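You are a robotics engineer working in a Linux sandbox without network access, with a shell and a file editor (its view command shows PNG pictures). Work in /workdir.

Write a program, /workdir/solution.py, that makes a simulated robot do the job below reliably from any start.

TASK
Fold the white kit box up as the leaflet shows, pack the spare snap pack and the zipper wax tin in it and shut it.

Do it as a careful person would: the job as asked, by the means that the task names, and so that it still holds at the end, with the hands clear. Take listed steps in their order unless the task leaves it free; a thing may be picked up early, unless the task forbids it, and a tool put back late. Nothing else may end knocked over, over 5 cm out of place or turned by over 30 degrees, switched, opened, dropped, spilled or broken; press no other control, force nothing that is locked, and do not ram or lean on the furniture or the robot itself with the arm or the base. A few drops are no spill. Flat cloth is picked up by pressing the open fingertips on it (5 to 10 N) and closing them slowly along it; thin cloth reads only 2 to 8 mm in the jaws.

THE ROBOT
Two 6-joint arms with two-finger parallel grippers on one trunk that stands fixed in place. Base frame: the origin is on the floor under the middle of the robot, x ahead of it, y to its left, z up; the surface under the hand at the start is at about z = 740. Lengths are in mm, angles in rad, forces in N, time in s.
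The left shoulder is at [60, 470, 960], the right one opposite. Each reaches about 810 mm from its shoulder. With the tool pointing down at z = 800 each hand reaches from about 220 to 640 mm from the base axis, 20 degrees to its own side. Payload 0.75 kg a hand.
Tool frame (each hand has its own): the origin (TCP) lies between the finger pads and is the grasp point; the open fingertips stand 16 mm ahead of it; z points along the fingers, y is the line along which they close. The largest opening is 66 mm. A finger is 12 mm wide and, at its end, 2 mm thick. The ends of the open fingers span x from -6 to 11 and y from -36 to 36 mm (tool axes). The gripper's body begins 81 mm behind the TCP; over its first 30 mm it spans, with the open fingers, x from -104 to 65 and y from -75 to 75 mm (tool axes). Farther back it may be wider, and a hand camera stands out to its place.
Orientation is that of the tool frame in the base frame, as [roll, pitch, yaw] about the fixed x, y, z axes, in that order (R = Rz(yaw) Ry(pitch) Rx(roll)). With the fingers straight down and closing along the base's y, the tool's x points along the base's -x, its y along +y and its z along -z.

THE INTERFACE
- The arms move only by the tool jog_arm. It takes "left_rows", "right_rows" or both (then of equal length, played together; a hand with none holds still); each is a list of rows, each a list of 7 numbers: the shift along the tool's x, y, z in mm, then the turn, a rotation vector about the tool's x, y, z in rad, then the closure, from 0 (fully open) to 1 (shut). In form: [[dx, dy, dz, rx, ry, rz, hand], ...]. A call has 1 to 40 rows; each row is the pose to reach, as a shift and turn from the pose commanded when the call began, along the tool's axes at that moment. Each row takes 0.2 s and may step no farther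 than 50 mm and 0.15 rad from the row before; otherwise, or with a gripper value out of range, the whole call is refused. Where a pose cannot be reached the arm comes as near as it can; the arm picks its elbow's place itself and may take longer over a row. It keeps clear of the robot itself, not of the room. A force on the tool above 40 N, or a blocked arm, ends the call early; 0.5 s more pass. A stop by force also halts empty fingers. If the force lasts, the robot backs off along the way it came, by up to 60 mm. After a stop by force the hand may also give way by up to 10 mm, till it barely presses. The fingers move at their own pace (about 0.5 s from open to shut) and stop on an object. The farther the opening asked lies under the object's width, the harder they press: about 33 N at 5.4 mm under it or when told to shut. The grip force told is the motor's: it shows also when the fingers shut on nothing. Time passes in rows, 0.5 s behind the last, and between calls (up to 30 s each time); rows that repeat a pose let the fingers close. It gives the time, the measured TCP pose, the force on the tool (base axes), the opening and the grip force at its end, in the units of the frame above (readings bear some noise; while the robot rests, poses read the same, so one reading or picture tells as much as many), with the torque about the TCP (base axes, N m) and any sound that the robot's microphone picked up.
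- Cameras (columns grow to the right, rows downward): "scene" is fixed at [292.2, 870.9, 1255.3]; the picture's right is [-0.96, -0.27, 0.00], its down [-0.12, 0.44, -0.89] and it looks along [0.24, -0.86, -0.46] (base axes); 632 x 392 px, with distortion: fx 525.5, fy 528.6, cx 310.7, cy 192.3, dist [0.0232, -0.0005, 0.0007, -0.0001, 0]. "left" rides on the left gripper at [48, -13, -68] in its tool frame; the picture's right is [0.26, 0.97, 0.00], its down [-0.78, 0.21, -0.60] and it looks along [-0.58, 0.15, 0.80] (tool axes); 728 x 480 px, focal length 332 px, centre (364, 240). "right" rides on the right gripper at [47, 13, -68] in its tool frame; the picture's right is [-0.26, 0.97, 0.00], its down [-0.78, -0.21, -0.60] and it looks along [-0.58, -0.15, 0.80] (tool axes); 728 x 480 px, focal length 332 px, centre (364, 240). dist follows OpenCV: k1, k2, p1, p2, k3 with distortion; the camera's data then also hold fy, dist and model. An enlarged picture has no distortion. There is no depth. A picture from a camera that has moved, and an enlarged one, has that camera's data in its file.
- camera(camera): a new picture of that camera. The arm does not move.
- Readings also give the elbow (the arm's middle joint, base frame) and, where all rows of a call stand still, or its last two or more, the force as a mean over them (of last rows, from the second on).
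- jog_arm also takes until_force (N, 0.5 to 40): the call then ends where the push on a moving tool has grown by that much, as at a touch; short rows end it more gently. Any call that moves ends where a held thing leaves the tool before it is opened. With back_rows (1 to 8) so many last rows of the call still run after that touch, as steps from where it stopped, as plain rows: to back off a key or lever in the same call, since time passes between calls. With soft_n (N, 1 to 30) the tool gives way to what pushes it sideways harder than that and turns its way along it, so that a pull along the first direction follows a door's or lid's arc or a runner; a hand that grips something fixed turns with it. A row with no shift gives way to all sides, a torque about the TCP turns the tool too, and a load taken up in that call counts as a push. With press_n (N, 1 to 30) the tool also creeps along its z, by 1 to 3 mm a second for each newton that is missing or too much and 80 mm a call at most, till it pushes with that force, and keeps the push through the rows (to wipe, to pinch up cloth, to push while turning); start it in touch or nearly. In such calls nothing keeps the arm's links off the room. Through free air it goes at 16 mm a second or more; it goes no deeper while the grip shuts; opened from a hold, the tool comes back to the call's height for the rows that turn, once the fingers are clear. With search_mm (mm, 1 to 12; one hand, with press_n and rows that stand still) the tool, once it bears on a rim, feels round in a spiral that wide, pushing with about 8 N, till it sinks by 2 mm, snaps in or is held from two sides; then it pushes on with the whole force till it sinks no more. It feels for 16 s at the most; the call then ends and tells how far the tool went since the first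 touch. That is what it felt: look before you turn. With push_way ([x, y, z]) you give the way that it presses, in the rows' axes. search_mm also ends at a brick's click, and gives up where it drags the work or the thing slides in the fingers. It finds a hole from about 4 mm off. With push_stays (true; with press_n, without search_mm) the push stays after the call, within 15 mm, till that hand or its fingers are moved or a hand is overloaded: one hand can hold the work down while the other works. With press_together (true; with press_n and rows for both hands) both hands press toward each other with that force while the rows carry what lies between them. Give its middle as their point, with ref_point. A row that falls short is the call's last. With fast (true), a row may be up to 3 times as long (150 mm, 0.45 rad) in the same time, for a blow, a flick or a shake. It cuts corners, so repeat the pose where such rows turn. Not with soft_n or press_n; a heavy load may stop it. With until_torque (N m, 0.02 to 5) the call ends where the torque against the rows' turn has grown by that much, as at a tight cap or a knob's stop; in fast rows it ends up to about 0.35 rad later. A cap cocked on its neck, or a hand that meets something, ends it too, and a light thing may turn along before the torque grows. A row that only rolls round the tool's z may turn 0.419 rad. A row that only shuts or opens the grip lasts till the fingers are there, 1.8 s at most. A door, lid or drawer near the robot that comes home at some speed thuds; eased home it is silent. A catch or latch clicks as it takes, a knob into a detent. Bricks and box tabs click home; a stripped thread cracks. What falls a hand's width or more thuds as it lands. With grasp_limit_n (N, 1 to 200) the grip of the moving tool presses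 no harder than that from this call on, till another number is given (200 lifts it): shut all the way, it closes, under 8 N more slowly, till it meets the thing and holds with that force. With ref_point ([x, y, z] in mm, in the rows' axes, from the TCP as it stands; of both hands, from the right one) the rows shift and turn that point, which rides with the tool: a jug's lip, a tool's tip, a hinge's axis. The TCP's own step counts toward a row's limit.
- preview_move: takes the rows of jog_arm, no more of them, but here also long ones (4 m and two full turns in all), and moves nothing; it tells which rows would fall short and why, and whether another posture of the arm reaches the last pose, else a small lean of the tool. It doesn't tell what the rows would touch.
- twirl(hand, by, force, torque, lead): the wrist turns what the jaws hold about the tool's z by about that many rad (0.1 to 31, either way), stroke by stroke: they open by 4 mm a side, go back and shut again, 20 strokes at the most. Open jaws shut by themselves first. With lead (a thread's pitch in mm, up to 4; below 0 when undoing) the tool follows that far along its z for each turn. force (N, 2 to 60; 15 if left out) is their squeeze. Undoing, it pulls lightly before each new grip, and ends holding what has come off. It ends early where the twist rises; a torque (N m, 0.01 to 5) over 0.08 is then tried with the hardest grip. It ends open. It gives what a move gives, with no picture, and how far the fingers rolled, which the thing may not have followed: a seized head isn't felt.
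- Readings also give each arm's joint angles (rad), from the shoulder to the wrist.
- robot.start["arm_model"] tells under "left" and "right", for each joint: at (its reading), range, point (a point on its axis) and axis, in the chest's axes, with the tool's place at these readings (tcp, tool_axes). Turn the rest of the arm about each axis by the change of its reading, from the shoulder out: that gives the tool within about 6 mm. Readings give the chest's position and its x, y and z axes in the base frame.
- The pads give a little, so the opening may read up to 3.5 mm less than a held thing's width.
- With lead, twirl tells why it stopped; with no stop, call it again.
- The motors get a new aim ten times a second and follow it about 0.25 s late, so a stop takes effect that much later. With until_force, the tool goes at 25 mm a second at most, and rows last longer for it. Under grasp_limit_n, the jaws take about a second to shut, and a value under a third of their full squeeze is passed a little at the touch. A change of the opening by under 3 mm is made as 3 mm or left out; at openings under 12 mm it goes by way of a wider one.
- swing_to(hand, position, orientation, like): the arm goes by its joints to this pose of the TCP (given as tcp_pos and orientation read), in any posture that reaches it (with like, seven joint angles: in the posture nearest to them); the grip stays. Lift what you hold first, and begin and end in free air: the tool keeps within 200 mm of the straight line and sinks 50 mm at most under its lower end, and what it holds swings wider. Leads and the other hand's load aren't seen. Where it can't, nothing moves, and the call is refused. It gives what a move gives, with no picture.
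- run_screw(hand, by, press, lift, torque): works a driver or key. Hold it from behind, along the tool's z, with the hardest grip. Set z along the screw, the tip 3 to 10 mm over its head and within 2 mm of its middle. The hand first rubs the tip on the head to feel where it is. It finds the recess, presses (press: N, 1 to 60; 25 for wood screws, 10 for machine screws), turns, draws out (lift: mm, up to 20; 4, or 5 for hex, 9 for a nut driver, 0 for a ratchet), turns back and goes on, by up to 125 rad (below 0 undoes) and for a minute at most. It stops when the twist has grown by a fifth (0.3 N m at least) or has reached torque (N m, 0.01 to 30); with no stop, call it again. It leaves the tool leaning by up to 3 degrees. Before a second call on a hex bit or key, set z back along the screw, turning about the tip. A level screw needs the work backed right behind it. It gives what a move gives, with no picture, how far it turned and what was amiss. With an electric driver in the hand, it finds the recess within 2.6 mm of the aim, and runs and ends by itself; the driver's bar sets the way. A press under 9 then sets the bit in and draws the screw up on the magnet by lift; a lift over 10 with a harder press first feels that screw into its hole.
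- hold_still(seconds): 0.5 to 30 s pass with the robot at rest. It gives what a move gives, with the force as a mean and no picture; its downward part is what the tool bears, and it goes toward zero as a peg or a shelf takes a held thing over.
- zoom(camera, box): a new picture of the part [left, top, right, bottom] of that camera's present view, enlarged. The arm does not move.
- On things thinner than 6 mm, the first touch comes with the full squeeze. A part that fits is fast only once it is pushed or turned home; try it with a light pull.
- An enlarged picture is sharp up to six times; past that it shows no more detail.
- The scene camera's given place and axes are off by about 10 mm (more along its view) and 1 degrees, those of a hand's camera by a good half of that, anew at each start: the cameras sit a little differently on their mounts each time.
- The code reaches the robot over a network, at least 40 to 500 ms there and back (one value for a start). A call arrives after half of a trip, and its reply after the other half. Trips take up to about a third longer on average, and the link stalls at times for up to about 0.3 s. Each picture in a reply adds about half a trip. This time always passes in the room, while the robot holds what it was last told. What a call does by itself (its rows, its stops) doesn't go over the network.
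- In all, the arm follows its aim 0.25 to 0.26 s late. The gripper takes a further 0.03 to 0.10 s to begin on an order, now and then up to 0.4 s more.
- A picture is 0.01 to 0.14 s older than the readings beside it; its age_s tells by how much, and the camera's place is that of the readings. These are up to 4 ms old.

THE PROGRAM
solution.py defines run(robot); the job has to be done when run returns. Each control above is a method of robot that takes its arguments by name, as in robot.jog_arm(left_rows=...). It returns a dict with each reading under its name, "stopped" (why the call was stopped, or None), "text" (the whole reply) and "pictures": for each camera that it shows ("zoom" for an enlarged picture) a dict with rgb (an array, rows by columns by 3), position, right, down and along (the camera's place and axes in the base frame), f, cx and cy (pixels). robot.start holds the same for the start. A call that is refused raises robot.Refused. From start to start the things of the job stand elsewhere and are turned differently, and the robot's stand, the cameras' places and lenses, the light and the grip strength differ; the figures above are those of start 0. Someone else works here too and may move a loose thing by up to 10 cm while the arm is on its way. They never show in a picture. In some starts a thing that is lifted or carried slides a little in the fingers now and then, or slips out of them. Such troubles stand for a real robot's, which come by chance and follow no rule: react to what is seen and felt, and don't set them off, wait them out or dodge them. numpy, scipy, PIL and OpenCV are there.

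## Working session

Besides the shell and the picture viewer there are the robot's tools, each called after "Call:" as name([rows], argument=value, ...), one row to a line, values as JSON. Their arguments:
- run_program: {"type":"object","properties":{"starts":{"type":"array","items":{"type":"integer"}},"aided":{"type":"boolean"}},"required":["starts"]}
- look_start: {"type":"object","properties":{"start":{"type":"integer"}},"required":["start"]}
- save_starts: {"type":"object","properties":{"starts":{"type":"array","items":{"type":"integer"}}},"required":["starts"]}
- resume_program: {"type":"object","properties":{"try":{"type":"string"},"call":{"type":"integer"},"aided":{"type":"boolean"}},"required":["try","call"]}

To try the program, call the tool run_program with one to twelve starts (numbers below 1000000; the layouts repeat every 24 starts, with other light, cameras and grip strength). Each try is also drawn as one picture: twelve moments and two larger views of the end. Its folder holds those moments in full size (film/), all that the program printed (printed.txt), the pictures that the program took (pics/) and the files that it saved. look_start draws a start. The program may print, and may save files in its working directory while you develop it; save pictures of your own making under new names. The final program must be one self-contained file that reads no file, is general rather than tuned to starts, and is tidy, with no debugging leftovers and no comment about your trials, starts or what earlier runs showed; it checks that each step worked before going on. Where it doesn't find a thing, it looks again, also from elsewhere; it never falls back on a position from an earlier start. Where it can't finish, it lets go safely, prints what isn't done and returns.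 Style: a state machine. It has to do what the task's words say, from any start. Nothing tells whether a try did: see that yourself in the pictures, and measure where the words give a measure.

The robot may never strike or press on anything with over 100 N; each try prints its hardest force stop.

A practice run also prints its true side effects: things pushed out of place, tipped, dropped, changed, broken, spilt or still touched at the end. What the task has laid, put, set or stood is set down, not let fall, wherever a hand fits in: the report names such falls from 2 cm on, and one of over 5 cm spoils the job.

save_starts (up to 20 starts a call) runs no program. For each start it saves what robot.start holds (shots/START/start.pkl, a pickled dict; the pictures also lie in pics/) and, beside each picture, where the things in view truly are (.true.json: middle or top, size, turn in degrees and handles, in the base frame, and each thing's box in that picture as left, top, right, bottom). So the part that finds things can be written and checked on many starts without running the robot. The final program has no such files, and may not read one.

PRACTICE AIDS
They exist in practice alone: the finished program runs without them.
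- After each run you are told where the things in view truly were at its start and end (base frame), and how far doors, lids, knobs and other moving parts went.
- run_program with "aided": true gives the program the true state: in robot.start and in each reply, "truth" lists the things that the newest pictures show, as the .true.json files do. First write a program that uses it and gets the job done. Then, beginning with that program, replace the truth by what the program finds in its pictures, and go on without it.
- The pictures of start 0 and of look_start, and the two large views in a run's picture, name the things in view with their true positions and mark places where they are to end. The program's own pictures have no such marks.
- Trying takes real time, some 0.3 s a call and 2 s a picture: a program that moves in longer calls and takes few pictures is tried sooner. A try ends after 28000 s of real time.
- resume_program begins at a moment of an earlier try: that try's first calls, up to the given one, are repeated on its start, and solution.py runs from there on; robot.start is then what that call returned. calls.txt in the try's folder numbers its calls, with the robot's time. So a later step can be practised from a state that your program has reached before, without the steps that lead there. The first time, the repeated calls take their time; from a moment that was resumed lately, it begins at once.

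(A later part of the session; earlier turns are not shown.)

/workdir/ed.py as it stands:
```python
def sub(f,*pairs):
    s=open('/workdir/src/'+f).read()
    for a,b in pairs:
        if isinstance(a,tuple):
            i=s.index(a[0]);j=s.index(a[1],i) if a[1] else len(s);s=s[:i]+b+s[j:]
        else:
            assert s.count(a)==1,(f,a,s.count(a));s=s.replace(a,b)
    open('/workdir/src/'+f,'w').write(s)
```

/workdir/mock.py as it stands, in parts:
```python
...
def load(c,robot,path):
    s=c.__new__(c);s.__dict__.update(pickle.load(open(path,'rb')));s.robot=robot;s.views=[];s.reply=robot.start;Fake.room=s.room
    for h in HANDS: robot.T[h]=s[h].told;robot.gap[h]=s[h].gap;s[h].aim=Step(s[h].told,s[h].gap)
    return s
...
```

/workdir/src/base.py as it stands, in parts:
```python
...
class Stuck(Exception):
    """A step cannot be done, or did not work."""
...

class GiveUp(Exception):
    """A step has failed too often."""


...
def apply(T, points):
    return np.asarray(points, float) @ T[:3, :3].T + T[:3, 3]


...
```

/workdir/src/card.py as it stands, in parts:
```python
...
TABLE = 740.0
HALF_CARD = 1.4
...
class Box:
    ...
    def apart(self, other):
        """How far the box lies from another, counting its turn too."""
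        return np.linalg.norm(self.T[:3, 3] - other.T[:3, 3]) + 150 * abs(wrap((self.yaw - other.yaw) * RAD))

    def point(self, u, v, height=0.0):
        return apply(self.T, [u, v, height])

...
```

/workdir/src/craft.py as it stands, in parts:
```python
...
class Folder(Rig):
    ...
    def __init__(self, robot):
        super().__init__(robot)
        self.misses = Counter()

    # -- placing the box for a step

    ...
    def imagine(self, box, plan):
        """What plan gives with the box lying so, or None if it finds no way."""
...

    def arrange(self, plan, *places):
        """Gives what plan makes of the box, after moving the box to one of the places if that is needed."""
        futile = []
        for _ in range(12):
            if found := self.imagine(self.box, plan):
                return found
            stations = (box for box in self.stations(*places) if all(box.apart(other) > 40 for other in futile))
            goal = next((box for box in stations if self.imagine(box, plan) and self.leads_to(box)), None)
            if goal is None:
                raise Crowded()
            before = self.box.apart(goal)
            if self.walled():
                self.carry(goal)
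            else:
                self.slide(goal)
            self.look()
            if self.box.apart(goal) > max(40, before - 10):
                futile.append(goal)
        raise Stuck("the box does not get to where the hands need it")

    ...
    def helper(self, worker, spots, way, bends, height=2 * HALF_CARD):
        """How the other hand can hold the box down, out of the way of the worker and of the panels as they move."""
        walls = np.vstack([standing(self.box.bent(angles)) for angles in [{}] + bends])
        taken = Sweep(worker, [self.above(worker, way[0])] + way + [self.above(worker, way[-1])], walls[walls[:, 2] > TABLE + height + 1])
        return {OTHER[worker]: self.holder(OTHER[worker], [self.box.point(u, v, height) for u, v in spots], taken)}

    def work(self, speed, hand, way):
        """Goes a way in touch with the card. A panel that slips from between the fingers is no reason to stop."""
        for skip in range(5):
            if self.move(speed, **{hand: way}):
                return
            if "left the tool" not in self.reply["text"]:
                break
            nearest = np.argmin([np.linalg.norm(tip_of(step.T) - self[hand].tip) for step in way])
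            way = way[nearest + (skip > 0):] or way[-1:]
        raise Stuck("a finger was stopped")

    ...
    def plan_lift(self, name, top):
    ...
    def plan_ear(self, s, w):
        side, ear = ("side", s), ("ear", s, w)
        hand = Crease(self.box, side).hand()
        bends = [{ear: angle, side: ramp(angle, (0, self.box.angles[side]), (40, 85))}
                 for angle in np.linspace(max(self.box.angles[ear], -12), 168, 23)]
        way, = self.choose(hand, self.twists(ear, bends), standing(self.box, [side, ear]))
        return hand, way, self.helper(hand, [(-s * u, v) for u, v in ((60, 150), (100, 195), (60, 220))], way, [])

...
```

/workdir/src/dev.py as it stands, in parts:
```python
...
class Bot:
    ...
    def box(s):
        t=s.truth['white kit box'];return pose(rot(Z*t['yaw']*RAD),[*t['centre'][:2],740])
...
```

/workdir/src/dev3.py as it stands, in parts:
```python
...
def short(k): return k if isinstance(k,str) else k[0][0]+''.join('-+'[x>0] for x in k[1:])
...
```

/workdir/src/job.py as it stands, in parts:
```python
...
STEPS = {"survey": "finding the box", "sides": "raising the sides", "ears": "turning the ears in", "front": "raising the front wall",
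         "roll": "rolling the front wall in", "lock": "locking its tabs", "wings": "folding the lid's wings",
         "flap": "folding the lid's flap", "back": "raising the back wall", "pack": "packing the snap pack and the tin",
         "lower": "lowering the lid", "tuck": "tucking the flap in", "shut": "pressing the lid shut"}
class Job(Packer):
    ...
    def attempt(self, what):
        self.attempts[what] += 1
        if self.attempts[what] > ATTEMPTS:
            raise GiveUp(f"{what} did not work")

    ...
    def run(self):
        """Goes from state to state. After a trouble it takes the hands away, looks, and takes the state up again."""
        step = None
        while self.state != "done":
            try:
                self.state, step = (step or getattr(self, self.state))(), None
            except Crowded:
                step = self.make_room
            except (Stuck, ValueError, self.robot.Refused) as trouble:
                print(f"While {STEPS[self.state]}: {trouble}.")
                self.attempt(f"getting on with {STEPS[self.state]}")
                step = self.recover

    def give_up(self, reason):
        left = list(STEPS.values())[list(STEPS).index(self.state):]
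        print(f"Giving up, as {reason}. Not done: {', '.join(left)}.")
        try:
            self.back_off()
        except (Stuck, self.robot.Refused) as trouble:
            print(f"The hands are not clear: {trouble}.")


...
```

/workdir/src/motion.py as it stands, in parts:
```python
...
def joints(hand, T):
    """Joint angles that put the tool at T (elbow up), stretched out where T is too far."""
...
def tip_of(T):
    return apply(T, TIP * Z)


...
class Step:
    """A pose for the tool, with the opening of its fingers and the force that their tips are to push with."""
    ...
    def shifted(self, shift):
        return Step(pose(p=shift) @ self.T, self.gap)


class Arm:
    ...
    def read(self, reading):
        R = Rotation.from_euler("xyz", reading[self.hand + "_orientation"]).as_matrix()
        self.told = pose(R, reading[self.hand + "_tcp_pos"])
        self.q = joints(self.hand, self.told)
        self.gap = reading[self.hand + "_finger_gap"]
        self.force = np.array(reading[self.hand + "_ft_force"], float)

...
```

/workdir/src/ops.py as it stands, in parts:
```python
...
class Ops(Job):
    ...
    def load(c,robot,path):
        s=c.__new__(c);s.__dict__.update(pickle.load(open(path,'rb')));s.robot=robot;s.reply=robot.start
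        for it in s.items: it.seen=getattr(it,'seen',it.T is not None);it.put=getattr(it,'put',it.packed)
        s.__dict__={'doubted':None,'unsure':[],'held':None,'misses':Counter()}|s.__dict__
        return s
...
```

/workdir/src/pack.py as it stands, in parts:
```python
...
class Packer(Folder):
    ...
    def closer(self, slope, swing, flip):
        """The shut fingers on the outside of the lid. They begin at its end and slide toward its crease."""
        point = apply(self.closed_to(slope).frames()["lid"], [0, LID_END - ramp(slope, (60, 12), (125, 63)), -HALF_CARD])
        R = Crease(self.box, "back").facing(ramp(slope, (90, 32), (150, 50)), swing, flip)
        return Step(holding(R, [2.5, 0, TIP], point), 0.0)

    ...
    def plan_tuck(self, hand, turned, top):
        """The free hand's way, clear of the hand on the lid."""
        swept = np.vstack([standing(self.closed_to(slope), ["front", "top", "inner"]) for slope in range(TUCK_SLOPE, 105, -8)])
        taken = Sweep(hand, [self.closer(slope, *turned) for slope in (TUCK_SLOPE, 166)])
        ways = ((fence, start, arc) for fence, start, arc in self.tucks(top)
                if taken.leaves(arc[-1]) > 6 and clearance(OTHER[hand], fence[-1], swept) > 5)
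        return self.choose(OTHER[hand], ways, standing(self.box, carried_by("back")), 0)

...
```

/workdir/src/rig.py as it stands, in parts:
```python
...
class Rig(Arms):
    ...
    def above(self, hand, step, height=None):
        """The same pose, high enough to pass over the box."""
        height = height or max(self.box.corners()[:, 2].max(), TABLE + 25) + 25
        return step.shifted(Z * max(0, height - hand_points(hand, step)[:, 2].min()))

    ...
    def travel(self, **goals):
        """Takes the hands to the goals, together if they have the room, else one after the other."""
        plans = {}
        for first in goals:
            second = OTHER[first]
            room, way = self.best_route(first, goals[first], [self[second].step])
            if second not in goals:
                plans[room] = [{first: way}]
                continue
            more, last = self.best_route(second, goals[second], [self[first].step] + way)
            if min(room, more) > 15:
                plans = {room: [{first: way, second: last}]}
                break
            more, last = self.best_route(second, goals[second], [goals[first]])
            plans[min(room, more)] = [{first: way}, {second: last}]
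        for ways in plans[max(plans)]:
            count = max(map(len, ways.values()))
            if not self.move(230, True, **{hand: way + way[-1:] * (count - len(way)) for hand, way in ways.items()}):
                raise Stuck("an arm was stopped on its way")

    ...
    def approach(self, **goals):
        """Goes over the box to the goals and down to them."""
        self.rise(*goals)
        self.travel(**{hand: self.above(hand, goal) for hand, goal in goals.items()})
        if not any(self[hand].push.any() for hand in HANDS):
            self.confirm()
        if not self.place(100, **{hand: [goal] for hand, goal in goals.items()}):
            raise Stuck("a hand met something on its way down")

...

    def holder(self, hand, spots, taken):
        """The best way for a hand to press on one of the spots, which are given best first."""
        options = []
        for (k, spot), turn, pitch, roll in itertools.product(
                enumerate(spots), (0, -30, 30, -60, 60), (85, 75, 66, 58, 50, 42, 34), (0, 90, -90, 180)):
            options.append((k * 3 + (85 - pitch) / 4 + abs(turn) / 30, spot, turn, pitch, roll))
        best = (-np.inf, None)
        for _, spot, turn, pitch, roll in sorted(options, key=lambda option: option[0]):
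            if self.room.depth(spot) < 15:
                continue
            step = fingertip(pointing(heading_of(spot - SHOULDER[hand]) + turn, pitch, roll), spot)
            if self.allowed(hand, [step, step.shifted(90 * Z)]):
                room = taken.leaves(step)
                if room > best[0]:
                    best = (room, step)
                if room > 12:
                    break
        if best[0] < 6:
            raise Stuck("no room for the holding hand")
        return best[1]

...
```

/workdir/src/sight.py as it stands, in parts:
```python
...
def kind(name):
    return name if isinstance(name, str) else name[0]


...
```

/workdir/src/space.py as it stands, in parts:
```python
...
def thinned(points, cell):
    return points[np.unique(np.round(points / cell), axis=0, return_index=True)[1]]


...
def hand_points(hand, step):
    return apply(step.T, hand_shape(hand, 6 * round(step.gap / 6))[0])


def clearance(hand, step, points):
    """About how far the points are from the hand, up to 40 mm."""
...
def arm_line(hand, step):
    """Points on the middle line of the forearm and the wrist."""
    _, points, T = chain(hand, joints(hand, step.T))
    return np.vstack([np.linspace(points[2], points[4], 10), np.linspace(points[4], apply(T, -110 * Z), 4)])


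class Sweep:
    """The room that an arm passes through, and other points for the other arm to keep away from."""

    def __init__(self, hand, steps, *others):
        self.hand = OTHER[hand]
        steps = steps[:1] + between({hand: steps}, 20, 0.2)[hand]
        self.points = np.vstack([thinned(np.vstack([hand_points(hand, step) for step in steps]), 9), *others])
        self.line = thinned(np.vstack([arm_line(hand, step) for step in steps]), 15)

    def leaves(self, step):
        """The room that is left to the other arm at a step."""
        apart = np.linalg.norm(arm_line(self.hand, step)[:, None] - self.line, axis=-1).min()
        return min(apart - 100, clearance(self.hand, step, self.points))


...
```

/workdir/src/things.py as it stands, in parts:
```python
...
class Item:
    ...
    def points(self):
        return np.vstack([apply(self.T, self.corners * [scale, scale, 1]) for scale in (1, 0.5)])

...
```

```bash
cd /workdir && f(){ echo "== $1"; sed -n "$2p" runs/079_start$1/log.txt | sed 's/front=90 top=9. inner=.. //' | cut -c1-${3:-210}; }; f 240000 132,152; f 240007 20,40 ; f 240011 42,60; f 240015 76,86; f 240015 143,156
```

```text
== 240000
    items [1. 3.] [0. 3.]
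#== state back call 471
#== state pack call 471
#-- taking the zipper wax tin 1 call 471
    confirm 401 0.91 [-1.1  0.3  0. ]
    aim True [-1.2 -1.6 -0. ]
  ~ 479 zipper wax tin [463.0, -247.0, 749.0] -> [441.0, -295.0, 757.0] tilt 23
  ~ 480 zipper wax tin [441.0, -295.0, 757.0] -> [421.0, -310.0, 749.0] tilt 0
    probe back=40 flap=56 w-=96 w+=98 tilt 0 true-est [-2.6  3.2  0.1] gap 0.0 F [ 5.   2.2 -3.3] err [-1.1 -4.4 -5.2]
While packing the snap pack and the tin: the zipper wax tin is not in the fingers.
#-- getting on with packing the snap pack and the tin 1 call 483
look #491 t=1122 back=40 flap=56 w-=96 w+=98 est:  fit 0.84 moved [ 1.5 -1.1 -0.2] tilt 0 true-est [-4.   4.4  0.3]
    items [1. 3.] [2. 3.]
#== state pack call 491
#-- taking the zipper wax tin 2 call 491
    confirm 397 0.91 [-2.5  1.2  0.2]
    aim True [ 1.6 -0.  -0. ]
    probe back=40 flap=56 w-=96 w+=98 tilt 0 true-est [-4.   4.4  0.3] gap 48.5 F [2.2 1.4 5.4] err [-0.5 -1.5 -0.9]
  ~ 500 zipper wax tin [421.0, -311.0, 749.0] -> [423.0, -309.0, 819.0] tilt 0
  ~ 501 zipper wax tin [423.0, -309.0, 819.0] -> [401.0, -76.0, 819.0] tilt 1
    confirm 357 0.88 [-2.5  1.2  0.2]
== 240007
    probe s-=148 e--=-32 e-+=-32 tilt 0 true-est [ 17.3 -10.1  -7.4] gap 65.8 F [-6.5 11.5 12.6] err [ 0.7 -1.4  3.1]
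look #98 t=191 s-=86 e--=-14 e-+=-14 est: s-=86 e--=-13 e-+=-14 fit 0.91 moved [  4.1 -11.4 -10.6] tilt 0 true-est [5.2 1.3 0.2]
    items [9. 4.] [6. 3.]
#== state sides call 98
#-- folding ('side', 1) 1 call 98
  holder left [-20.  -6.] pitch 50
    confirm 559 0.82 [ 0.7 -0.7  0.1]
  ! 110 ['stopped in row 23 (right hand): the force on the tool passed its limit at 40 N (the readings are from after the stop); the commanded pose is now the measured on']
While raising the sides: a finger was stopped.
#-- getting on with raising the sides 1 call 110
  ~ 113 white kit box [320.0, 30.0, 741.0] -> [325.0, 63.0, 742.0] tilt 0
look #119 t=249 s-=86 e--=-14 e-+=-14 s+=81 e+-=-12 e++=-12 est: s+=81 e+-=-10 e++=-11 fit 0.87 moved [ 5.  36.7 -4.1] tilt 0 true-est [5.1 1.5 0.3]
    items [8. 0.] [6. 2.]
#== state sides call 119
#-- folding ('side', 1) 2 call 119
  holder left [-19.  34.] pitch 66
    confirm 547 0.76 [ 0.  -0.7  0.1]
    probe s-=86 e--=-14 e-+=-14 s+=158 e+-=-68 e++=-68 tilt 0 true-est [ 7.1  8.5 -0.7] gap 66.0 F [-3.9 -9.3  7.8] err [1.2 2.2 1.5]
look #145 t=315 s-=86 e--=-14 e-+=-14 s+=93 e+-=-37 e++=-37 est: s+=93 e+-=-35 e++=-37 fit 0.88 moved [ 2.4  7.3 -1. ] tilt 0 true-est [4.7 2.2 0.4]
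    items [6. 3.] [7. 2.]
#== state sides call 145
== 240011
    items [-4. -2.] [-5. -2.]
#== state ears call 170
#-- folding ('ear', 1, 1) 1 call 170
  holder left [-61. 148.] pitch 85
    confirm 566 0.79 [-0.4 -0.5  0.1]
  ! 182 ['right hand out of reach, approached as far as the arm can: row 16 (row 16: the arm would meet the other arm; short by 4.0 mm and 0.087 rad)']
While turning the ears in: a finger was stopped.
#-- getting on with turning the ears in 1 call 182
  ! 185 ['left hand out of reach, approached as far as the arm can: row 1 (row 1: the arm would meet the other arm; short by 16.0 mm and 0.017 rad)']
look #191 t=426 s-=84 e--=93 e-+=93 s+=84 e+-=-12 e++=23 est: s+=85 e++=23 fit 0.84 moved [-2.7 12.7  1.4] tilt 0 true-est [-1.7 -1.1 -0.5]
    items [-2. -5.] [-4. -3.]
#== state ears call 191
#-- folding ('ear', 1, 1) 2 call 191
  holder left [-61. 148.] pitch 85
    confirm 535 0.77 [-0.4  0.5  0.2]
look #217 t=492 back=-1 s-=84 e--=93 e-+=93 s+=84 e+-=-12 e++=94 est: s+=84 e++=95 fit 0.86 moved [ 0.9 -1.4  0.8] tilt 0 true-est [-1.6 -1.8 -0.3]
    items [-2. -6.] [-4. -2.]
#== state ears call 217
#-- folding ('ear', 1, -1) 1 call 217
== 240015
    confirm 468 0.8 [-1.3  0.3  0.1]
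#c-> [315.  19.] -9
look #308 t=649 s-=89 e--=93 e-+=92 s+=84 e+-=93 e++=93 est:  fit 0.92 moved [ 0.3 -4.4  0.2] tilt 0 true-est [0.5 1.9 0.5]
    items [1. 4.] [1. 4.]
#carry [315.   0.] -8
    confirm 386 0.82 [-0.1  0.4  0. ]
  ! 319 ["right hand out of reach, approached as far as the arm can: row 1 (row 1: the arm can't take that pose from this posture; short by 0.0 mm and 0.07 rad)"]
#c-> [316.   3.] -9
look #325 t=686 s-=89 e--=93 e-+=92 s+=90 e+-=93 e++=93 est:  fit 0.91 moved [ 0.1 -0.4 -0.3] tilt 0 true-est [ 0.4  1.4 -0.1]
    items [1. 4.] [2. 4.]
  holder left [ 45. -15.] pitch 58
== 240015
    confirm 423 0.66 [-0.3 -2.  -0. ]
    probe back=89 lid=9 flap=62 w-=98 w+=96 tilt 0 true-est [ 0.9 -3.6  0.1] gap 65.9 F [-3.   3.4  1.1] err [-2.5  2.2 -2.4]
look #533 t=1082 back=39 flap=58 w-=98 w+=96 est: back=39 fit 0.80 moved [ 3.4 -9.9  0. ] tilt 0 true-est [1.5 0.3 0.1]
    items [4. 0.] None
#== state back call 533
#== state pack call 533
#search zipper wax tin
#-- taking the zipper wax tin 1 call 537
    confirm 191 0.53 [-0.1 -2.6  0. ]
    aim True [-0.8 -2.  -0. ]
    probe back=39 flap=58 w-=98 w+=96 tilt 0 true-est [1.5 0.3 0.1] gap 48.5 F [0.7 1.2 5.5] err [-1.1 -3.4 -1.5]
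  ~ 548 zipper wax tin [335.0, -250.0, 749.0] -> [336.0, -246.0, 819.0] tilt 1
  ~ 549 zipper wax tin [336.0, -246.0, 819.0] -> [350.0, -73.0, 823.0] tilt 1
    confirm 174 0.5 [-0.1 -2.6  0. ]
```

```bash
cd /workdir && for d in runs/079*; do echo "== $d" $(sed -n '/state sides/,/state ears/p' $d/log.txt | grep "^look\|probe" | grep -o "^look\|probe\| s[-+]=[0-9]*\|est:" | tr -d '\n' | sed 's/look/\nL/g; s/probe/ P/g' | grep "s[-+]" | tr '\n' '|'); done | cut -c1-330
```

```text
== runs/079_start240000 Lest: P s-=150|L s-=88est: s-=88|L s-=88est: P s-=87 s+=143|L s-=87 s+=84est: s+=84 P s-=87 s+=154|L s-=87 s+=91est: s+=91|
== runs/079_start240002 Lest: P s-=152|L s-=89est: s-=89|L s-=89est:|L s-=89est:|L s-=89est: P s-=88 s+=142|L s-=88 s+=83est: s+=83 P s-=88 s+=157|L s-=88 s+=93est: s+=93|
== runs/079_start240003 Lest: P s-=155|L s-=91est: s-=91|L s-=90est: P s-=90 s+=144|L s-=90 s+=85est: s+=84 P s-=90 s+=153|L s-=90 s+=91est: s+=91|
== runs/079_start240005 Lest: P s-=152|L s-=89est: s-=90|L s-=89est: P s-=89 s+=148|L s-=89 s+=86est: s+=86|
== runs/079_start240007 Lest: P s-=148|L s-=86est: s-=86|L s-=86 s+=81est: s+=81 P s-=86 s+=158|L s-=86 s+=93est: s+=93|
== runs/079_start240008 Lest: P s-=151|L s-=89est: s-=88|L s-=89est:|L s-=89est:|L s-=89est: P s-=88 s+=147|L s-=88 s+=86est: s+=86|
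== runs/079_start240009 Lest: P s-=153|L s-=90est: s-=90|L s-=89est: P s-=89 s+=147|L s-=89 s+=86est: s+=86|
== runs/079_start240011 Lest: P s-=153|L s-=90est: s-=89|L s-=89est: P s-=88 s+=146|L s-=88 s+=86est: s+=86|
== runs/079_start240013 Lest: P s-=153|L s-=89est: s-=90|L s-=89est: P s-=88 s+=147|L s-=88 s+=86est: s+=85|
== runs/079_start240015 Lest: P s-=153|L s-=89est: s-=89|L s-=89est: P s-=89 s+=145|L s-=89 s+=85est: s+=85|L s-=88 s+=85est: P s-=88 s+=156|L s-=88 s+=92est: s+=92|
== runs/079_start240017 Lest: P s-=149|L s-=87est: s-=88|L s-=87est: P s-=87|L s-=87est: s+=1 P s-=87 s+=147|L s-=87 s+=86est: s+=86|
== runs/079_start240023 Lest: P s-=154|L s-=90est: s-=90|L s-=90est: P s-=89 s+=148|L s-=89 s+=86est: s+=87|
```

```bash
cd /workdir && sed -n 471,483p runs/079_start240000/calls.txt | tr '\n' ';'; echo; grep -h -B4 -A6 "  ~ .*\(tin\|pack\).*749.0\] -> .*749.0\]" runs/0[67]*_start{33,62}/log.txt | grep -v "items\|confirm" | sed 's/front=90 top=9. inner=.. //' | cut -c1-150 | head -30; cat > t51.py <<'F'
from plan import *
class R: start={}
b=Ops.load(R,'runs/079_start240011/state_170.pkl');h,way,holder=b.plan_ear(1,1);st=holder['left']
print(np.degrees(joints('left',st.T)),st.T[:3,3])
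for w in way[::2]:
    S=Sweep(h,[w]);print(round(clearance('left',st,S.points)),round(np.linalg.norm(arm_line('left',st)[:,None]-S.line,axis=-1).min()),np.degrees(joints(h,w.T)),w.T[:3,3],apply(inv(st.T),S.points[np.argmin([clearance('left',st,p[None]) for p in S.points])]))
b=Ops.load(R,'runs/079_start240007/state_98.pkl');h,parts,holder=b.plan_lift(('side',1),158);st=holder['left']
print([round(Sweep(h,[w]).leaves(st)) for w in parts[1]],[round(hand_points(h,w)[:,2].min()-740) for w in parts[1]])
F
python t51.py
```

```text
471 1092.6 s camera;472 1097.3 s jog_arm;473 1100.5 s jog_arm;474 1100.8 s zoom;475 1103.0 s jog_arm;476 1104.0 s jog_arm;477 1104.9 s jog_arm;478 1105.2 s camera;479 1107.7 s jog_arm;480 1108.9 s jog_arm;481 1109.9 s jog_arm;482 1113.8 s jog_arm;483 1114.1 s camera;
#== state pack call 450
#search zipper wax tin
#-- packing the spare snap pack 1 call 454
  ~ 459 spare snap pack [429.0, -223.0, 749.0] -> [506.0, -247.0, 749.0] tilt 0
    aim False [ 76.  -25.7  -1. ]
    aim True [0.2 0.4 1.1]
    probe back=40 flap=57 w-=98 w+=93 tilt 0 true-est [-0.2  2.   1.1] gap 45.0 F [-1.  -1.   5.1] err [-1.5  0.1 -2.4]
  ~ 475 spare snap pack [506.0, -246.0, 749.0] -> [508.0, -247.0, 819.0] tilt 0
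--
#== state sides call 35
#-- folding ('side', -1) 1 call 35
#-- taking the zipper wax tin 1 call 35
  ~ 37 zipper wax tin [437.0, 85.0, 749.0] -> [473.0, 50.0, 749.0] tilt 0
    aim False [ 39.7 -38.6   0. ]
    aim True [0.8 0.  0. ]
    probe  tilt 0 true-est [-1.  -5.9 -1. ] gap 48.9 F [-1.2  1.8  4.2] err [ 1.5 -2.6 -0.7]
[-38.1  48.3  73.4  -5.3  56.1 154.5] [465.3 132.3 758.7]
30 186 [48.6 55.3 51.8  3.  70.3 54.3] [434.4 -31.3 793.9] [  14.6  105.1 -105.9]
18 175 [49.3 57.6 47.1  3.  72.5 38.8] [434.1 -20.  794.7] [  -9.6   93.  -108.4]
16 166 [50.1 59.  44.2  3.3 73.7 23.2] [430.6  -9.6 795.6] [ -36.1   89.  -110.2]
21 160 [51.  59.5 43.   3.6 74.   7.8] [424.2  -0.6 796.5] [  36.    94.  -123.8]
16 156 [52.1 59.4 43.   3.5 73.9 -7.4] [415.4   6.6 797.2] [  -6.6   43.6 -133.6]
12 156 [ 53.2  58.5  44.9   3.5  72.9 -22.7] [404.9  11.1 797.7] [ -49.    40.1 -135.1]
12 159 [ 54.2  56.7  48.4   3.5  71.2 -38.2] [393.5  12.4 797.9] [ -47.6   40.1 -135.1]
23 167 [ 55.   54.4  52.9   3.4  68.9 -53.8] [382.2  10.5 797.8] [  -2.2   98.1 -108.8]
16 176 [ 55.6  51.9  57.9   3.5  66.4 -69.7] [371.9   5.5 797.5] [ -28.5   90.9 -110.6]
25 187 [ 55.9  49.4  63.    3.5  63.8 -86. ] [363.4  -2.2 796.9] [ -45.1  100.  -125.7]
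33 199 [  55.9   47.    67.8    3.6   61.4 -102.5] [357.4 -11.9 796.1] [ -52.6  107.6 -116.4]
40 209 [  55.4   45.    71.9    3.7   59.3 -119.4] [354.4 -22.9 795.1] [-186.5  224.7 -152. ]
[35, 36, 32, 30, 32, 32, 34, 36, 40, 40, 38, 36, 32, 30, 26, 22, 22, 18, 19, 16, 12, 9, 5] [1, 7, 12, 17, 22, 26, 30, 33, 36, 39, 40, 42, 42, 42, 42, 40, 39, 36, 34, 30, 26, 22, 18]
```

```bash
cd /workdir && cat plan.py; cat > t52.py <<'F'
from plan import *
import glob,rig
class R: start={}
H=Rig.holder
def holder(s,hand,spots,taken):
    st=H(s,hand,spots,taken);holder.last=(round(taken.leaves(st)),apply(inv(s.box.T),tip_of(st.T))[:2].round(),round(math.asin(-st.T[2,2])/RAD));return st
Rig.holder=holder
for d in sorted(glob.glob('runs/079*')):
    L=open(d+'/log.txt').read().split('\n');out=[]
    for i,l in enumerate(L):
        if l.startswith('#-- folding') and L[i+1].startswith('  holder'):
            name=eval(l[12:l.index(' call')-2]) if '(' in l else l.split()[2]
            b=Ops.load(R,f"{d}/state_{l.split()[-1]}.pkl");t=time.time()
            b.plan_ear(*name[1:]) if name[0]=='ear' else b.plan_lift(name,b.tops[kind(name)])
            out.append(f'{short(name)}:{holder.last[0]}@{holder.last[2]}')
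    print(d[-6:],*out)
F
python t52.py
```

```text
import os;os.environ['OMP_NUM_THREADS']=os.environ['OPENBLAS_NUM_THREADS']='1'
import sys,json,glob; sys.path.insert(0,'/workdir/src')
from ops import *
S=pickle.load(open('/workdir/scenes.pkl','rb'));ROOMS=pickle.load(open('/workdir/rooms.pkl','rb'))
def stage(n):
    A={}
    if n>=1: A|={('side',s):87.5 for s in(-1,1)}|{('ear',s,w):-15 for s in(-1,1) for w in(-1,1)}
    if n>=2: A|={('ear',s,w):90 for s in(-1,1) for w in(-1,1)}
    if n>=3: A|={'front':45}
    if n>=4: A|={'front':90,'top':93,'inner':87}
    if n>=5: A|={('wing',s):97 for s in(-1,1)}
    if n>=6: A|={'flap':61}
    if n>=7: A|={'back':40}
    return A
def make(n,st=0,items=True):
    class R: start=pickle.load(open(f'/workdir/shots/{n}/start.pkl','rb'))
    b=Job(R);b.room=ROOMS[n];b.box=Box(S[n][1],stage(st))
    th={t['name']:t for t in json.load(open(glob.glob(f'/workdir/shots/{n}/pics/*scene*.true.json')[0]))['things']}
    for it in b.items:
        t=th[it.name];it.T=pose(rot(Z*t['yaw']*RAD),[*t['centre'][:2],TABLE]) if items else None
    return b
def fmap(b,plans,depths,turns,acrosses):
    for t in turns:
        print('turn',t,'across',acrosses)
        for d in depths:
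            row=[]
            for a in acrosses:
                box=b.station(d,t,a);row.append(''.join(k if b.imagine(box,p) else '.' for k,p in plans.items())+('*' if abs(b.room.depth(box.T[:3,3])-d)>1 or abs(box.T[1,3]-a)>4 else ' '))
            print('  ',d,*row)
240000 s+:14@66 e-+:32@42 e--:14@58 e++:19@85 e+-:20@85 w+:14@66 back:12@58
240002 s+:14@66 e-+:18@50 e--:13@58 e++:17@85 e+-:19@85 w+:9@50 back:12@58
240003 s+:14@75 e-+:13@66 e--:13@66 e++:13@75 e+-:20@85 w+:11@66 back:11@58
240005 e-+:13@75 e--:17@75 e++:13@75 e+-:20@85 w+:10@50 back:11@58
240007 s+:7@50 s+:12@66 e-+:17@85 e--:20@85 e++:12@75 e+-:18@85 w+:9@50 back:11@58
240008 e-+:14@58 e--:15@66 e++:14@85 e+-:20@85 w+:10@66 back:11@58
240009 e-+:13@75 e--:17@75 e++:27@85 e+-:20@85 w+:10@50 back:11@58
240011 e-+:18@66 e--:16@75 e++:12@85 e++:12@85 e+-:20@85 w+:11@75 back:11@58
240013 e-+:18@66 e--:17@75 e++:12@75 e+-:20@85 w+:10@50 back:11@58
240015 e-+:12@75 e--:22@75 e++:12@75 e+-:19@85 w+:10@50 back:11@58
240017 s+:13@75 e-+:13@50 e--:14@58 e++:14@85 e+-:20@85 w+:17@66 back:11@58
240023 e-+:12@75 e--:17@75 e++:13@75 e+-:20@85 w+:11@66 back:11@58
```

```bash
cd /workdir && grep -n "Sweep(" src/*.py | cut -c1-170; cat > e.py <<'F'
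from ed import sub
sub('space.py',('''    """The room that an arm passes through, and other points for the other arm to keep away from."""

    def __init__(self, hand, steps, *others):''','''    """The room that an arm passes through."""

    def __init__(self, hand, steps):'''),
('''np.vstack([thinned(np.vstack([hand_points(hand, step) for step in steps]), 9), *others])''','''thinned(np.vstack([hand_points(hand, step) for step in steps]), 9)'''))
sub('rig.py',('''    def holder(self, hand, spots, taken):
        """The best way for a hand to press on one of the spots, which are given best first."""''','''    def holder(self, hand, spots, taken, walls):
        """The best way for a hand to press on one of the spots, given best first, clear of the other hand and of the walls."""'''),
('''                room = taken.leaves(step)
''','''                room = min(taken.leaves(step) - 5, clearance(hand, step, walls))
'''),('if room > 12:','if room > 11:'))
sub('craft.py',('''        taken = Sweep(worker, [self.above(worker, way[0])] + way + [self.above(worker, way[-1])], walls[walls[:, 2] > TABLE + height + 1])
        return {OTHER[worker]: self.holder(OTHER[worker], [self.box.point(u, v, height) for u, v in spots], taken)}''',
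'''        taken = Sweep(worker, [self.above(worker, way[0])] + way + [self.above(worker, way[-1])])
        points = [self.box.point(u, v, height) for u, v in spots]
        return {OTHER[worker]: self.holder(OTHER[worker], points, taken, walls[walls[:, 2] > TABLE + height + 1])}'''))
F
python e.py; grep -n "helper(" src/*.py | cut -c1-200; sed -i 's/def holder(s,hand,spots,taken):/def holder(s,hand,spots,taken,walls):/; s/H(s,hand,spots,taken)/H(s,hand,spots,taken,walls)/; s/^            b.plan_ear(\*name\[1:\]) if.*/            holder.last=(0,0,0);b.imagine(b.box,lambda r:r.plan_ear(*name[1:]) if name[0]=="ear" else r.plan_lift(name,b.tops[kind(name)]))/' t52.py; cat >> t52.py <<'F'
    n=[l for l in L if l.startswith('#-- tucking')][0].split()[-1];b=Ops.load(R,f"{d}/state_{n}.pkl");h,tu=b.on_lid
    f,s,arc=b.plan_tuck(h,tu,110);S=Sweep(h,[b.closer(x,*tu) for x in (149,166)]);print('      tuck',tu,round(S.leaves(arc[-1])),round(Sweep(h,[b.closer(180,*tu)]).leaves(Step(f[0].shifted(-30*b.box.T[:3,1]).T,OPEN))))
F
python t52.py | paste - -
```

```text
src/craft.py:188:        taken = Sweep(worker, [self.above(worker, way[0])] + way + [self.above(worker, way[-1])], walls[walls[:, 2] > TABLE + height + 1])
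src/pack.py:204:        taken = Sweep(hand, [self.closer(slope, *turned) for slope in (TUCK_SLOPE, 166)])
src/rig.py:50:        poses, other = [], Sweep(OTHER[hand], [self[OTHER[hand]].step])
src/rig.py:231:        start, taken = self[hand].step, Sweep(OTHER[hand], others)
src/rig.py:367:                    Sweep("left", [a]).leaves(b) > 18 for a, b in zip(left[::-1], right[::-1])):
src/rig.py:369:                if all(Sweep("left", [a]).leaves(b) > 12 and a.T[1, 3] > b.T[1, 3] - 30 for a, b in zip(left, right)):
src/craft.py:185:    def helper(self, worker, spots, way, bends, height=2 * HALF_CARD):
src/craft.py:250:        return hand, parts, self.helper(hand, holding_spots(name), sum(parts, []), bends)
src/craft.py:283:        return hand, way, self.helper(hand, [(-s * u, v) for u, v in ((60, 150), (100, 195), (60, 220))], way, [])
src/craft.py:315:        return hand, way, self.helper(hand, [(u, v) for v in (35, 45) for u in (10, -10, 30, -30)], way, bends)
240000 s+:17@66 e-+:40@42 e--:40@58 e++:19@85 e+-:38@85 w+:18@58 back:40@58	      tuck (0, -90) 22 40
240002 s+:17@66 e-+:40@58 e--:40@66 e++:17@85 e+-:40@85 w+:12@85 back:40@58	      tuck (10, -90) 17 40
240003 s+:17@66 e-+:28@66 e--:40@66 e++:37@85 e+-:37@85 w+:17@50 back:40@58	      tuck (10, -90) 17 40
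240005 e-+:27@66 e--:40@75 e++:27@85 e+-:38@85 w+:17@50 back:40@58	      tuck (0, -90) 22 40
240007 s+:0@0 s+:18@66 e-+:17@85 e--:39@85 e++:37@85 e+-:40@85 w+:0@0 back:40@58	      tuck (0, -90) 22 40
240008 e-+:28@58 e--:40@66 e++:27@85 e+-:40@85 w+:16@50 back:40@58	      tuck (0, -90) 22 40
240009 e-+:22@75 e--:40@75 e++:27@85 e+-:40@85 w+:15@50 back:40@58	      tuck (0, -90) 22 40
240011 e-+:27@66 e--:40@75 e++:39@85 e++:39@85 e+-:39@85 w+:17@50 back:40@58	      tuck (0, -90) 22 40
240013 e-+:25@66 e--:40@75 e++:27@85 e+-:38@85 w+:16@50 back:40@58	      tuck (0, -90) 22 40
240015 e-+:22@75 e--:40@75 e++:26@85 e+-:40@85 w+:15@50 back:40@58	      tuck (0, -90) 22 40
240017 s+:17@66 e-+:39@50 e--:40@58 e++:26@85 e+-:36@85 w+:17@66 back:40@58	      tuck (0, -90) 22 40
240023 e-+:19@75 e--:40@75 e++:27@85 e+-:39@85 w+:15@58 back:40@58	      tuck (10, -90) 17 40
```

```bash
cd /workdir && grep -c "left the tool" runs/0[67]*/log.txt | grep -v ":0" | tr '\n' ' '; echo; grep -h "  ! " runs/0[67]*/log.txt | grep -v "click\|out of reach" | sed 's/! [0-9]*//; s/row [0-9]*/row/; s/at [0-9]* N//' | cut -c1-150 | sort | uniq -c; grep -n "def apart" -A4 src/card.py
```

```text
runs/062_start42/log.txt:1 runs/067_start46/log.txt:1 runs/074_start110/log.txt:4 runs/075_start31/log.txt:1 runs/077_start62/log.txt:3 
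      1    ['stopped in row (left hand): the arm was blocked; the commanded pose is now the measured one']
      1    ['stopped in row (left hand): the force on the tool passed its limit  (the readings are from after the stop) (hand on the other arm); the commanded
     10    ['stopped in row (left hand): the force on the tool passed its limit  (the readings are from after the stop); the commanded pose is now the measure
      7    ['stopped in row (right hand): the force on the tool passed its limit  (the readings are from after the stop); the commanded pose is now the measur
     10    ['stopped in row (right hand): the held thing left the tool; the commanded pose is now the measured one']
94:    def apart(self, other):
95-        """How far the box lies from another, counting its turn too."""
96-        return np.linalg.norm(self.T[:3, 3] - other.T[:3, 3]) + 150 * abs(wrap((self.yaw - other.yaw) * RAD))
97-
98-    def point(self, u, v, height=0.0):
```

```bash
cd /workdir && for f in 067_start46 074_start110 075_start31 077_start62; do echo "== $f"; grep -B3 -A2 -m2 "left the tool" runs/$f/log.txt | grep -v "confirm\|items" | cut -c1-150; done; grep -c "passed its limit" runs/0[67]*/log.txt | grep -v ":0" | tr '\n' ' '
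```

```text
== 067_start46
    probe front=90 top=35 inner=113 s+=85 tilt 0 true-est [ 5.2  0.9 -0.2] gap 20.2 F [ -8.  -19.2   7.3] err None
    probe front=90 top=53 inner=123 s+=87 tilt 0 true-est [6.2 3.9 0.8] gap 8.9 F [ -9.4 -20.   10.4] err None
  ! 324 ['stopped in row 2 (right hand): the held thing left the tool; the commanded pose is now the measured one']
    probe front=90 top=39 inner=124 s+=87 tilt 0 true-est [6.2 4.9 0.8] gap 12.8 F [-1.7 -2.4  0.3] err None
    probe front=90 top=52 inner=123 s+=87 tilt 0 true-est [6.2 4.9 0.8] gap 10.0 F [-0.5 -3.8 14.9] err [ 0.5 -6.6 -3.3]
== 074_start110
  holder left [-12.  30.] pitch 42
  ! 408 ['stopped in row 34 (right hand): the held thing left the tool; the commanded pose is now the measured one']
  ! 409 ['stopped in row 11 (right hand): the held thing left the tool; the commanded pose is now the measured one']
  ! 410 ['stopped in row 11 (right hand): the held thing left the tool; the commanded pose is now the measured one']
  ! 411 ['stopped in row 11 (right hand): the held thing left the tool; the commanded pose is now the measured one']
== 075_start31
  ~ 649 zipper wax tin [329.0, -262.0, 818.0] -> [347.0, -134.0, 820.0] tilt 1
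#inject slip zipper wax tin 6 9 [ 343.  -134.7  814.2]
  ~ 651 zipper wax tin [348.0, -131.0, 806.0] -> [347.0, -125.0, 806.0] tilt 9
  ! 651 ['stopped in row 1 (right hand): the held thing left the tool; the commanded pose is now the measured one']
While packing the snap pack and the tin: the zipper wax tin is not in the fingers.
#-- getting on with packing the snap pack and the tin 1 call 651
== 077_start62
  holder left [-12.  40.] pitch 42
  ! 467 ['stopped in row 35 (right hand): the held thing left the tool; the commanded pose is now the measured one']
  ! 468 ['stopped in row 11 (right hand): the held thing left the tool; the commanded pose is now the measured one']
  ! 469 ['stopped in row 6 (right hand): the held thing left the tool; the commanded pose is now the measured one']
    probe front=89 top=74 inner=98 back=5 tilt 5 true-est [-3.6 -3.7  1.1] gap 11.2 F [ -7.7 -11.8   1.7] err None
runs/061_start35/log.txt:3 runs/061_start40/log.txt:3 runs/061_start42/log.txt:1 runs/062_start35/log.txt:4 runs/062_start47/log.txt:4 runs/066_start2004/log.txt:1 runs/066_start46/log.txt:1 runs/079_start240007/log.txt:1 
```

```bash
cd /workdir && cat > e.py <<'F'
from ed import sub
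sub('base.py',('''class GiveUp(Exception):''','''class Blocked(Stuck):
    """An arm was stopped before its goal."""


class GiveUp(Exception):'''))
sub('rig.py',('raise Stuck("an arm was stopped on its way")','raise Blocked("an arm was stopped on its way")'),
('raise Stuck("a hand met something on its way down")','raise Blocked("a hand met something on its way down")'))
sub('craft.py',('raise Stuck("a finger was stopped")','raise Blocked("a finger was stopped")'),
('''        self.misses = Counter()
''','''        self.misses = Counter()
        self.blocked = []
'''),
('''        """Gives what plan makes of the box, after moving the box to one of the places if that is needed."""
        futile = []
        for _ in range(12):
            if found := self.imagine(self.box, plan):
                return found
            stations = (box for box in self.stations(*places) if all(box.apart(other) > 40 for other in futile))
''','''        """Gives what plan makes of the box, after moving the box to one of the places if that is needed."""
        futile = []
        for _ in range(12):
            if self.untroubled(self.box) and (found := self.imagine(self.box, plan)):
                return found
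            stations = filter(self.untroubled, self.stations(*places))
            stations = (box for box in stations if all(box.apart(other) > 40 for other in futile))
'''),
('''    def arrange(self, plan, *places):''','''    def untroubled(self, box):
        """Whether the arms have not been blocked again and again with the box lying about there."""
        return sum(box.apart(other) < 20 for other in self.blocked) < 2

    def arrange(self, plan, *places):'''),
('def helper(self, worker, spots, way, bends, height=2 * HALF_CARD):','def helper(self, worker, spots, way, bends):'),
('''        points = [self.box.point(u, v, height) for u, v in spots]
        return {OTHER[worker]: self.holder(OTHER[worker], points, taken, walls[walls[:, 2] > TABLE + height + 1])}''',
'''        points = [self.box.point(u, v, 2 * HALF_CARD) for u, v in spots]
        return {OTHER[worker]: self.holder(OTHER[worker], points, taken, walls)}'''))
sub('job.py',(('        step = None\n        while','    def give_up'),'''        step = None
        while self.state != "done":
            try:
                following, step = (step or getattr(self, self.state))(), None
                if following != self.state:
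                    self.state, self.blocked = following, []
            except Crowded:
                step = self.make_room
            except (Stuck, ValueError, self.robot.Refused) as trouble:
                print(f"While {STEPS[self.state]}: {trouble}.")
                self.attempt(f"getting on with {STEPS[self.state]}")
                self.blocked += [self.box] * isinstance(trouble, Blocked)
                step = self.recover

'''))
sub('ops.py',("'held':None,","'held':None,'blocked':[],"))
F
python e.py; cat src/card.py | sed -n 1,135p | grep -n "HALF_CARD =\|TABLE =" ; time (W=3000 ./mockall.sh 14 $(seq 0 13) $(seq 15 23) | grep -o "WARN[^]]*\]\|END.*\|While[^.]*" | tr '\n' ' ')
```

```text
5:TABLE = 740.0
6:HALF_CARD = 1.4
Still running in the background as job /tmp/bash_jobs.1000/dbe571c5c92b (pid 2837).
```

```bash
cd /workdir; cat /tmp/bash_jobs.1000/dbe571c5c92b/stdout; cat /tmp/bash_jobs.1000/dbe571c5c92b/rc; ps aux | grep "mock.py" | grep -v grep | cut -c1-150; for n in 14 0 1 2; do tail -c 600 /tmp/mock_$n.txt; echo; done
```

```text
5:TABLE = 740.0
6:HALF_CARD = 1.4
While folding the lid's flap: no hand can take the box there carry [578 -14 ] 56 While folding the lid's flap: no hand can take the box there carry [578 -14 ] 56 While folding the lid's flap: no hand can take the box there carry [578 -14 ] 56 While folding the lid's flap: no hand can take the box there carry [578 -14 ] 56 While folding the lid's flap: no hand can take the box there carry [578 -14 ] 56 While folding the lid's flap: no hand can take the box there carry [578 -14 ] 56 While folding the lid's flap: no hand can take the box there END folding flap did not work 14 ok 363 calls 785 s; cpu 160 END done 0 ok 340 calls 784 s; cpu 21 END done 1 ok 351 calls 816 s; cpu 26 END done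 2 ok 357 calls 798 s; cpu 21 END done 3 ok 344 calls 812 s; cpu 24 END done 4 ok 361 calls 855 s; cpu 21 END done 5 ok 345 calls 809 s; cpu 43 While raising the sides: there is no place on the table where the hands have room for it While raising the sides: there is no place on the table where the hands have room for it While raising the sides: there is no place on the table where the hands have room for it While raising the sides: there is no place on the table where the hands have room for it While raising the sides: there is no place on the table where the hands have room for it While raising the sides: there is no place on the table where the hands have room for it END folding ('side', 1) did not work 6 ok 105 calls 208 s; cpu 439 END done 7 ok 359 calls 827 s; cpu 26 WARN call 317 {'right back': 1} ['fetch', 'fetch', 'approach', 'travel', 'move'] END done 8 ok 359 calls 811 s; cpu 18 END done 9 ok 340 calls 784 s; cpu 16 WARN call 315 {'right back': 15} ['fetch', 'fetch', 'approach', 'travel', 'move'] END done 10 ok 357 calls 811 s; cpu 16 END done 11 ok 338 calls 776 s; cpu 18 While raising the sides: the zipper wax tin is out of reach fetch zipper wax tin While raising the sides: the zipper wax tin is out of reach fetch zipper wax tin While raising the sides: the zipper wax tin is out of reach fetch zipper wax tin While raising the sides: the zipper wax tin is out of reach fetch zipper wax tin While raising the sides: the zipper wax tin is out of reach fetch zipper wax tin While raising the sides: the zipper wax tin is out of reach fetch zipper wax tin While raising the sides: the zipper wax tin is out of reach END folding ('side', 1) did not work 12 ok 79 calls 157 s; cpu 636 END done 13 ok 356 calls 801 s; cpu 26 END done 15 ok 341 calls 798 s; cpu 26 END done 16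 ok 350 calls 819 s; cpu 25 END done 17 ok 340 calls 798 s; cpu 27 WARN call 317 {'right back': 23} ['fetch', 'fetch', 'approach', 'travel', 'move'] END done 18 ok 359 calls 837 s; cpu 32 WARN call 132 {'right stand': 1} ['ears', 'fold_ear', 'approach', 'place', 'move'] END done 19 ok 343 calls 803 s; cpu 47 END done 20 ok 340 calls 776 s; cpu 18 WARN call 308 {'right back': 1} ['fetch', 'fetch', 'approach', 'travel', 'move'] END done 21 ok 350 calls 806 s; cpu 25 END done 22 ok 350 calls 805 s; cpu 21 END done 23 ok 358 calls 815 s; cpu 22 0
p: no hand can take the box there. #carry [578. -14.] 56 While folding the lid's flap: no hand can take the box there. #carry [578. -14.] 56 While folding the lid's flap: no hand can take the box there. #carry [578. -14.] 56 While folding the lid's flap: no hand can take the box there. #carry [578. -14.] 56 While folding the lid's flap: no hand can take the box there. #carry [578. -14.] 56 While folding the lid's flap: no hand can take the box there. #carry [578. -14.] 56 While folding the lid's flap: no hand can take the box there. END folding flap did not work 14 ok 363 calls 785 s; cpu 160

#slide [361.  50.] -90 #s-> [361.  52.] -92 #carry [365.  20.] -8 #c-> [365.  20.] -8 #carry [489.   0.] 90 #c-> [489.  -0.] 90 #carry [431. -50.] 20 #c-> [431. -50.] 20 #shifted zipper wax tin [394. -60.] #shifted spare snap pack [459. -37.] END done 0 ok 340 calls 784 s; cpu 21

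#slide [304.  50.] -90 #s-> [306.  52.] -92 #carry [305.  20.] -90 #c-> [305.  20.] -90 #carry [313.  20.] -12 #c-> [313.  20.] -12 #carry [437.   0.] 90 #c-> [437.   0.] 90 #carry [379. -50.] 20 #c-> [379. -50.] 20 #shifted zipper wax tin [343. -60.] #shifted spare snap pack [407. -36.] END done 1 ok 351 calls 816 s; cpu 26

#slide [311.  50.] -90 #s-> [323.  20.] -48 #slide [311.  50.] -90 #s-> [311.  52.] -92 #carry [311.  20.] -90 #c-> [311.  20.] -90 #carry [315.  20.] -8 #c-> [315.  20.] -8 #carry [439.   0.] 90 #c-> [439.   0.] 90 #carry [381. -50.] 20 #c-> [381. -50.] 20 #shifted zipper wax tin [345. -60.] #shifted spare snap pack [409. -37.] END done 2 ok 357 calls 798 s; cpu 21
```

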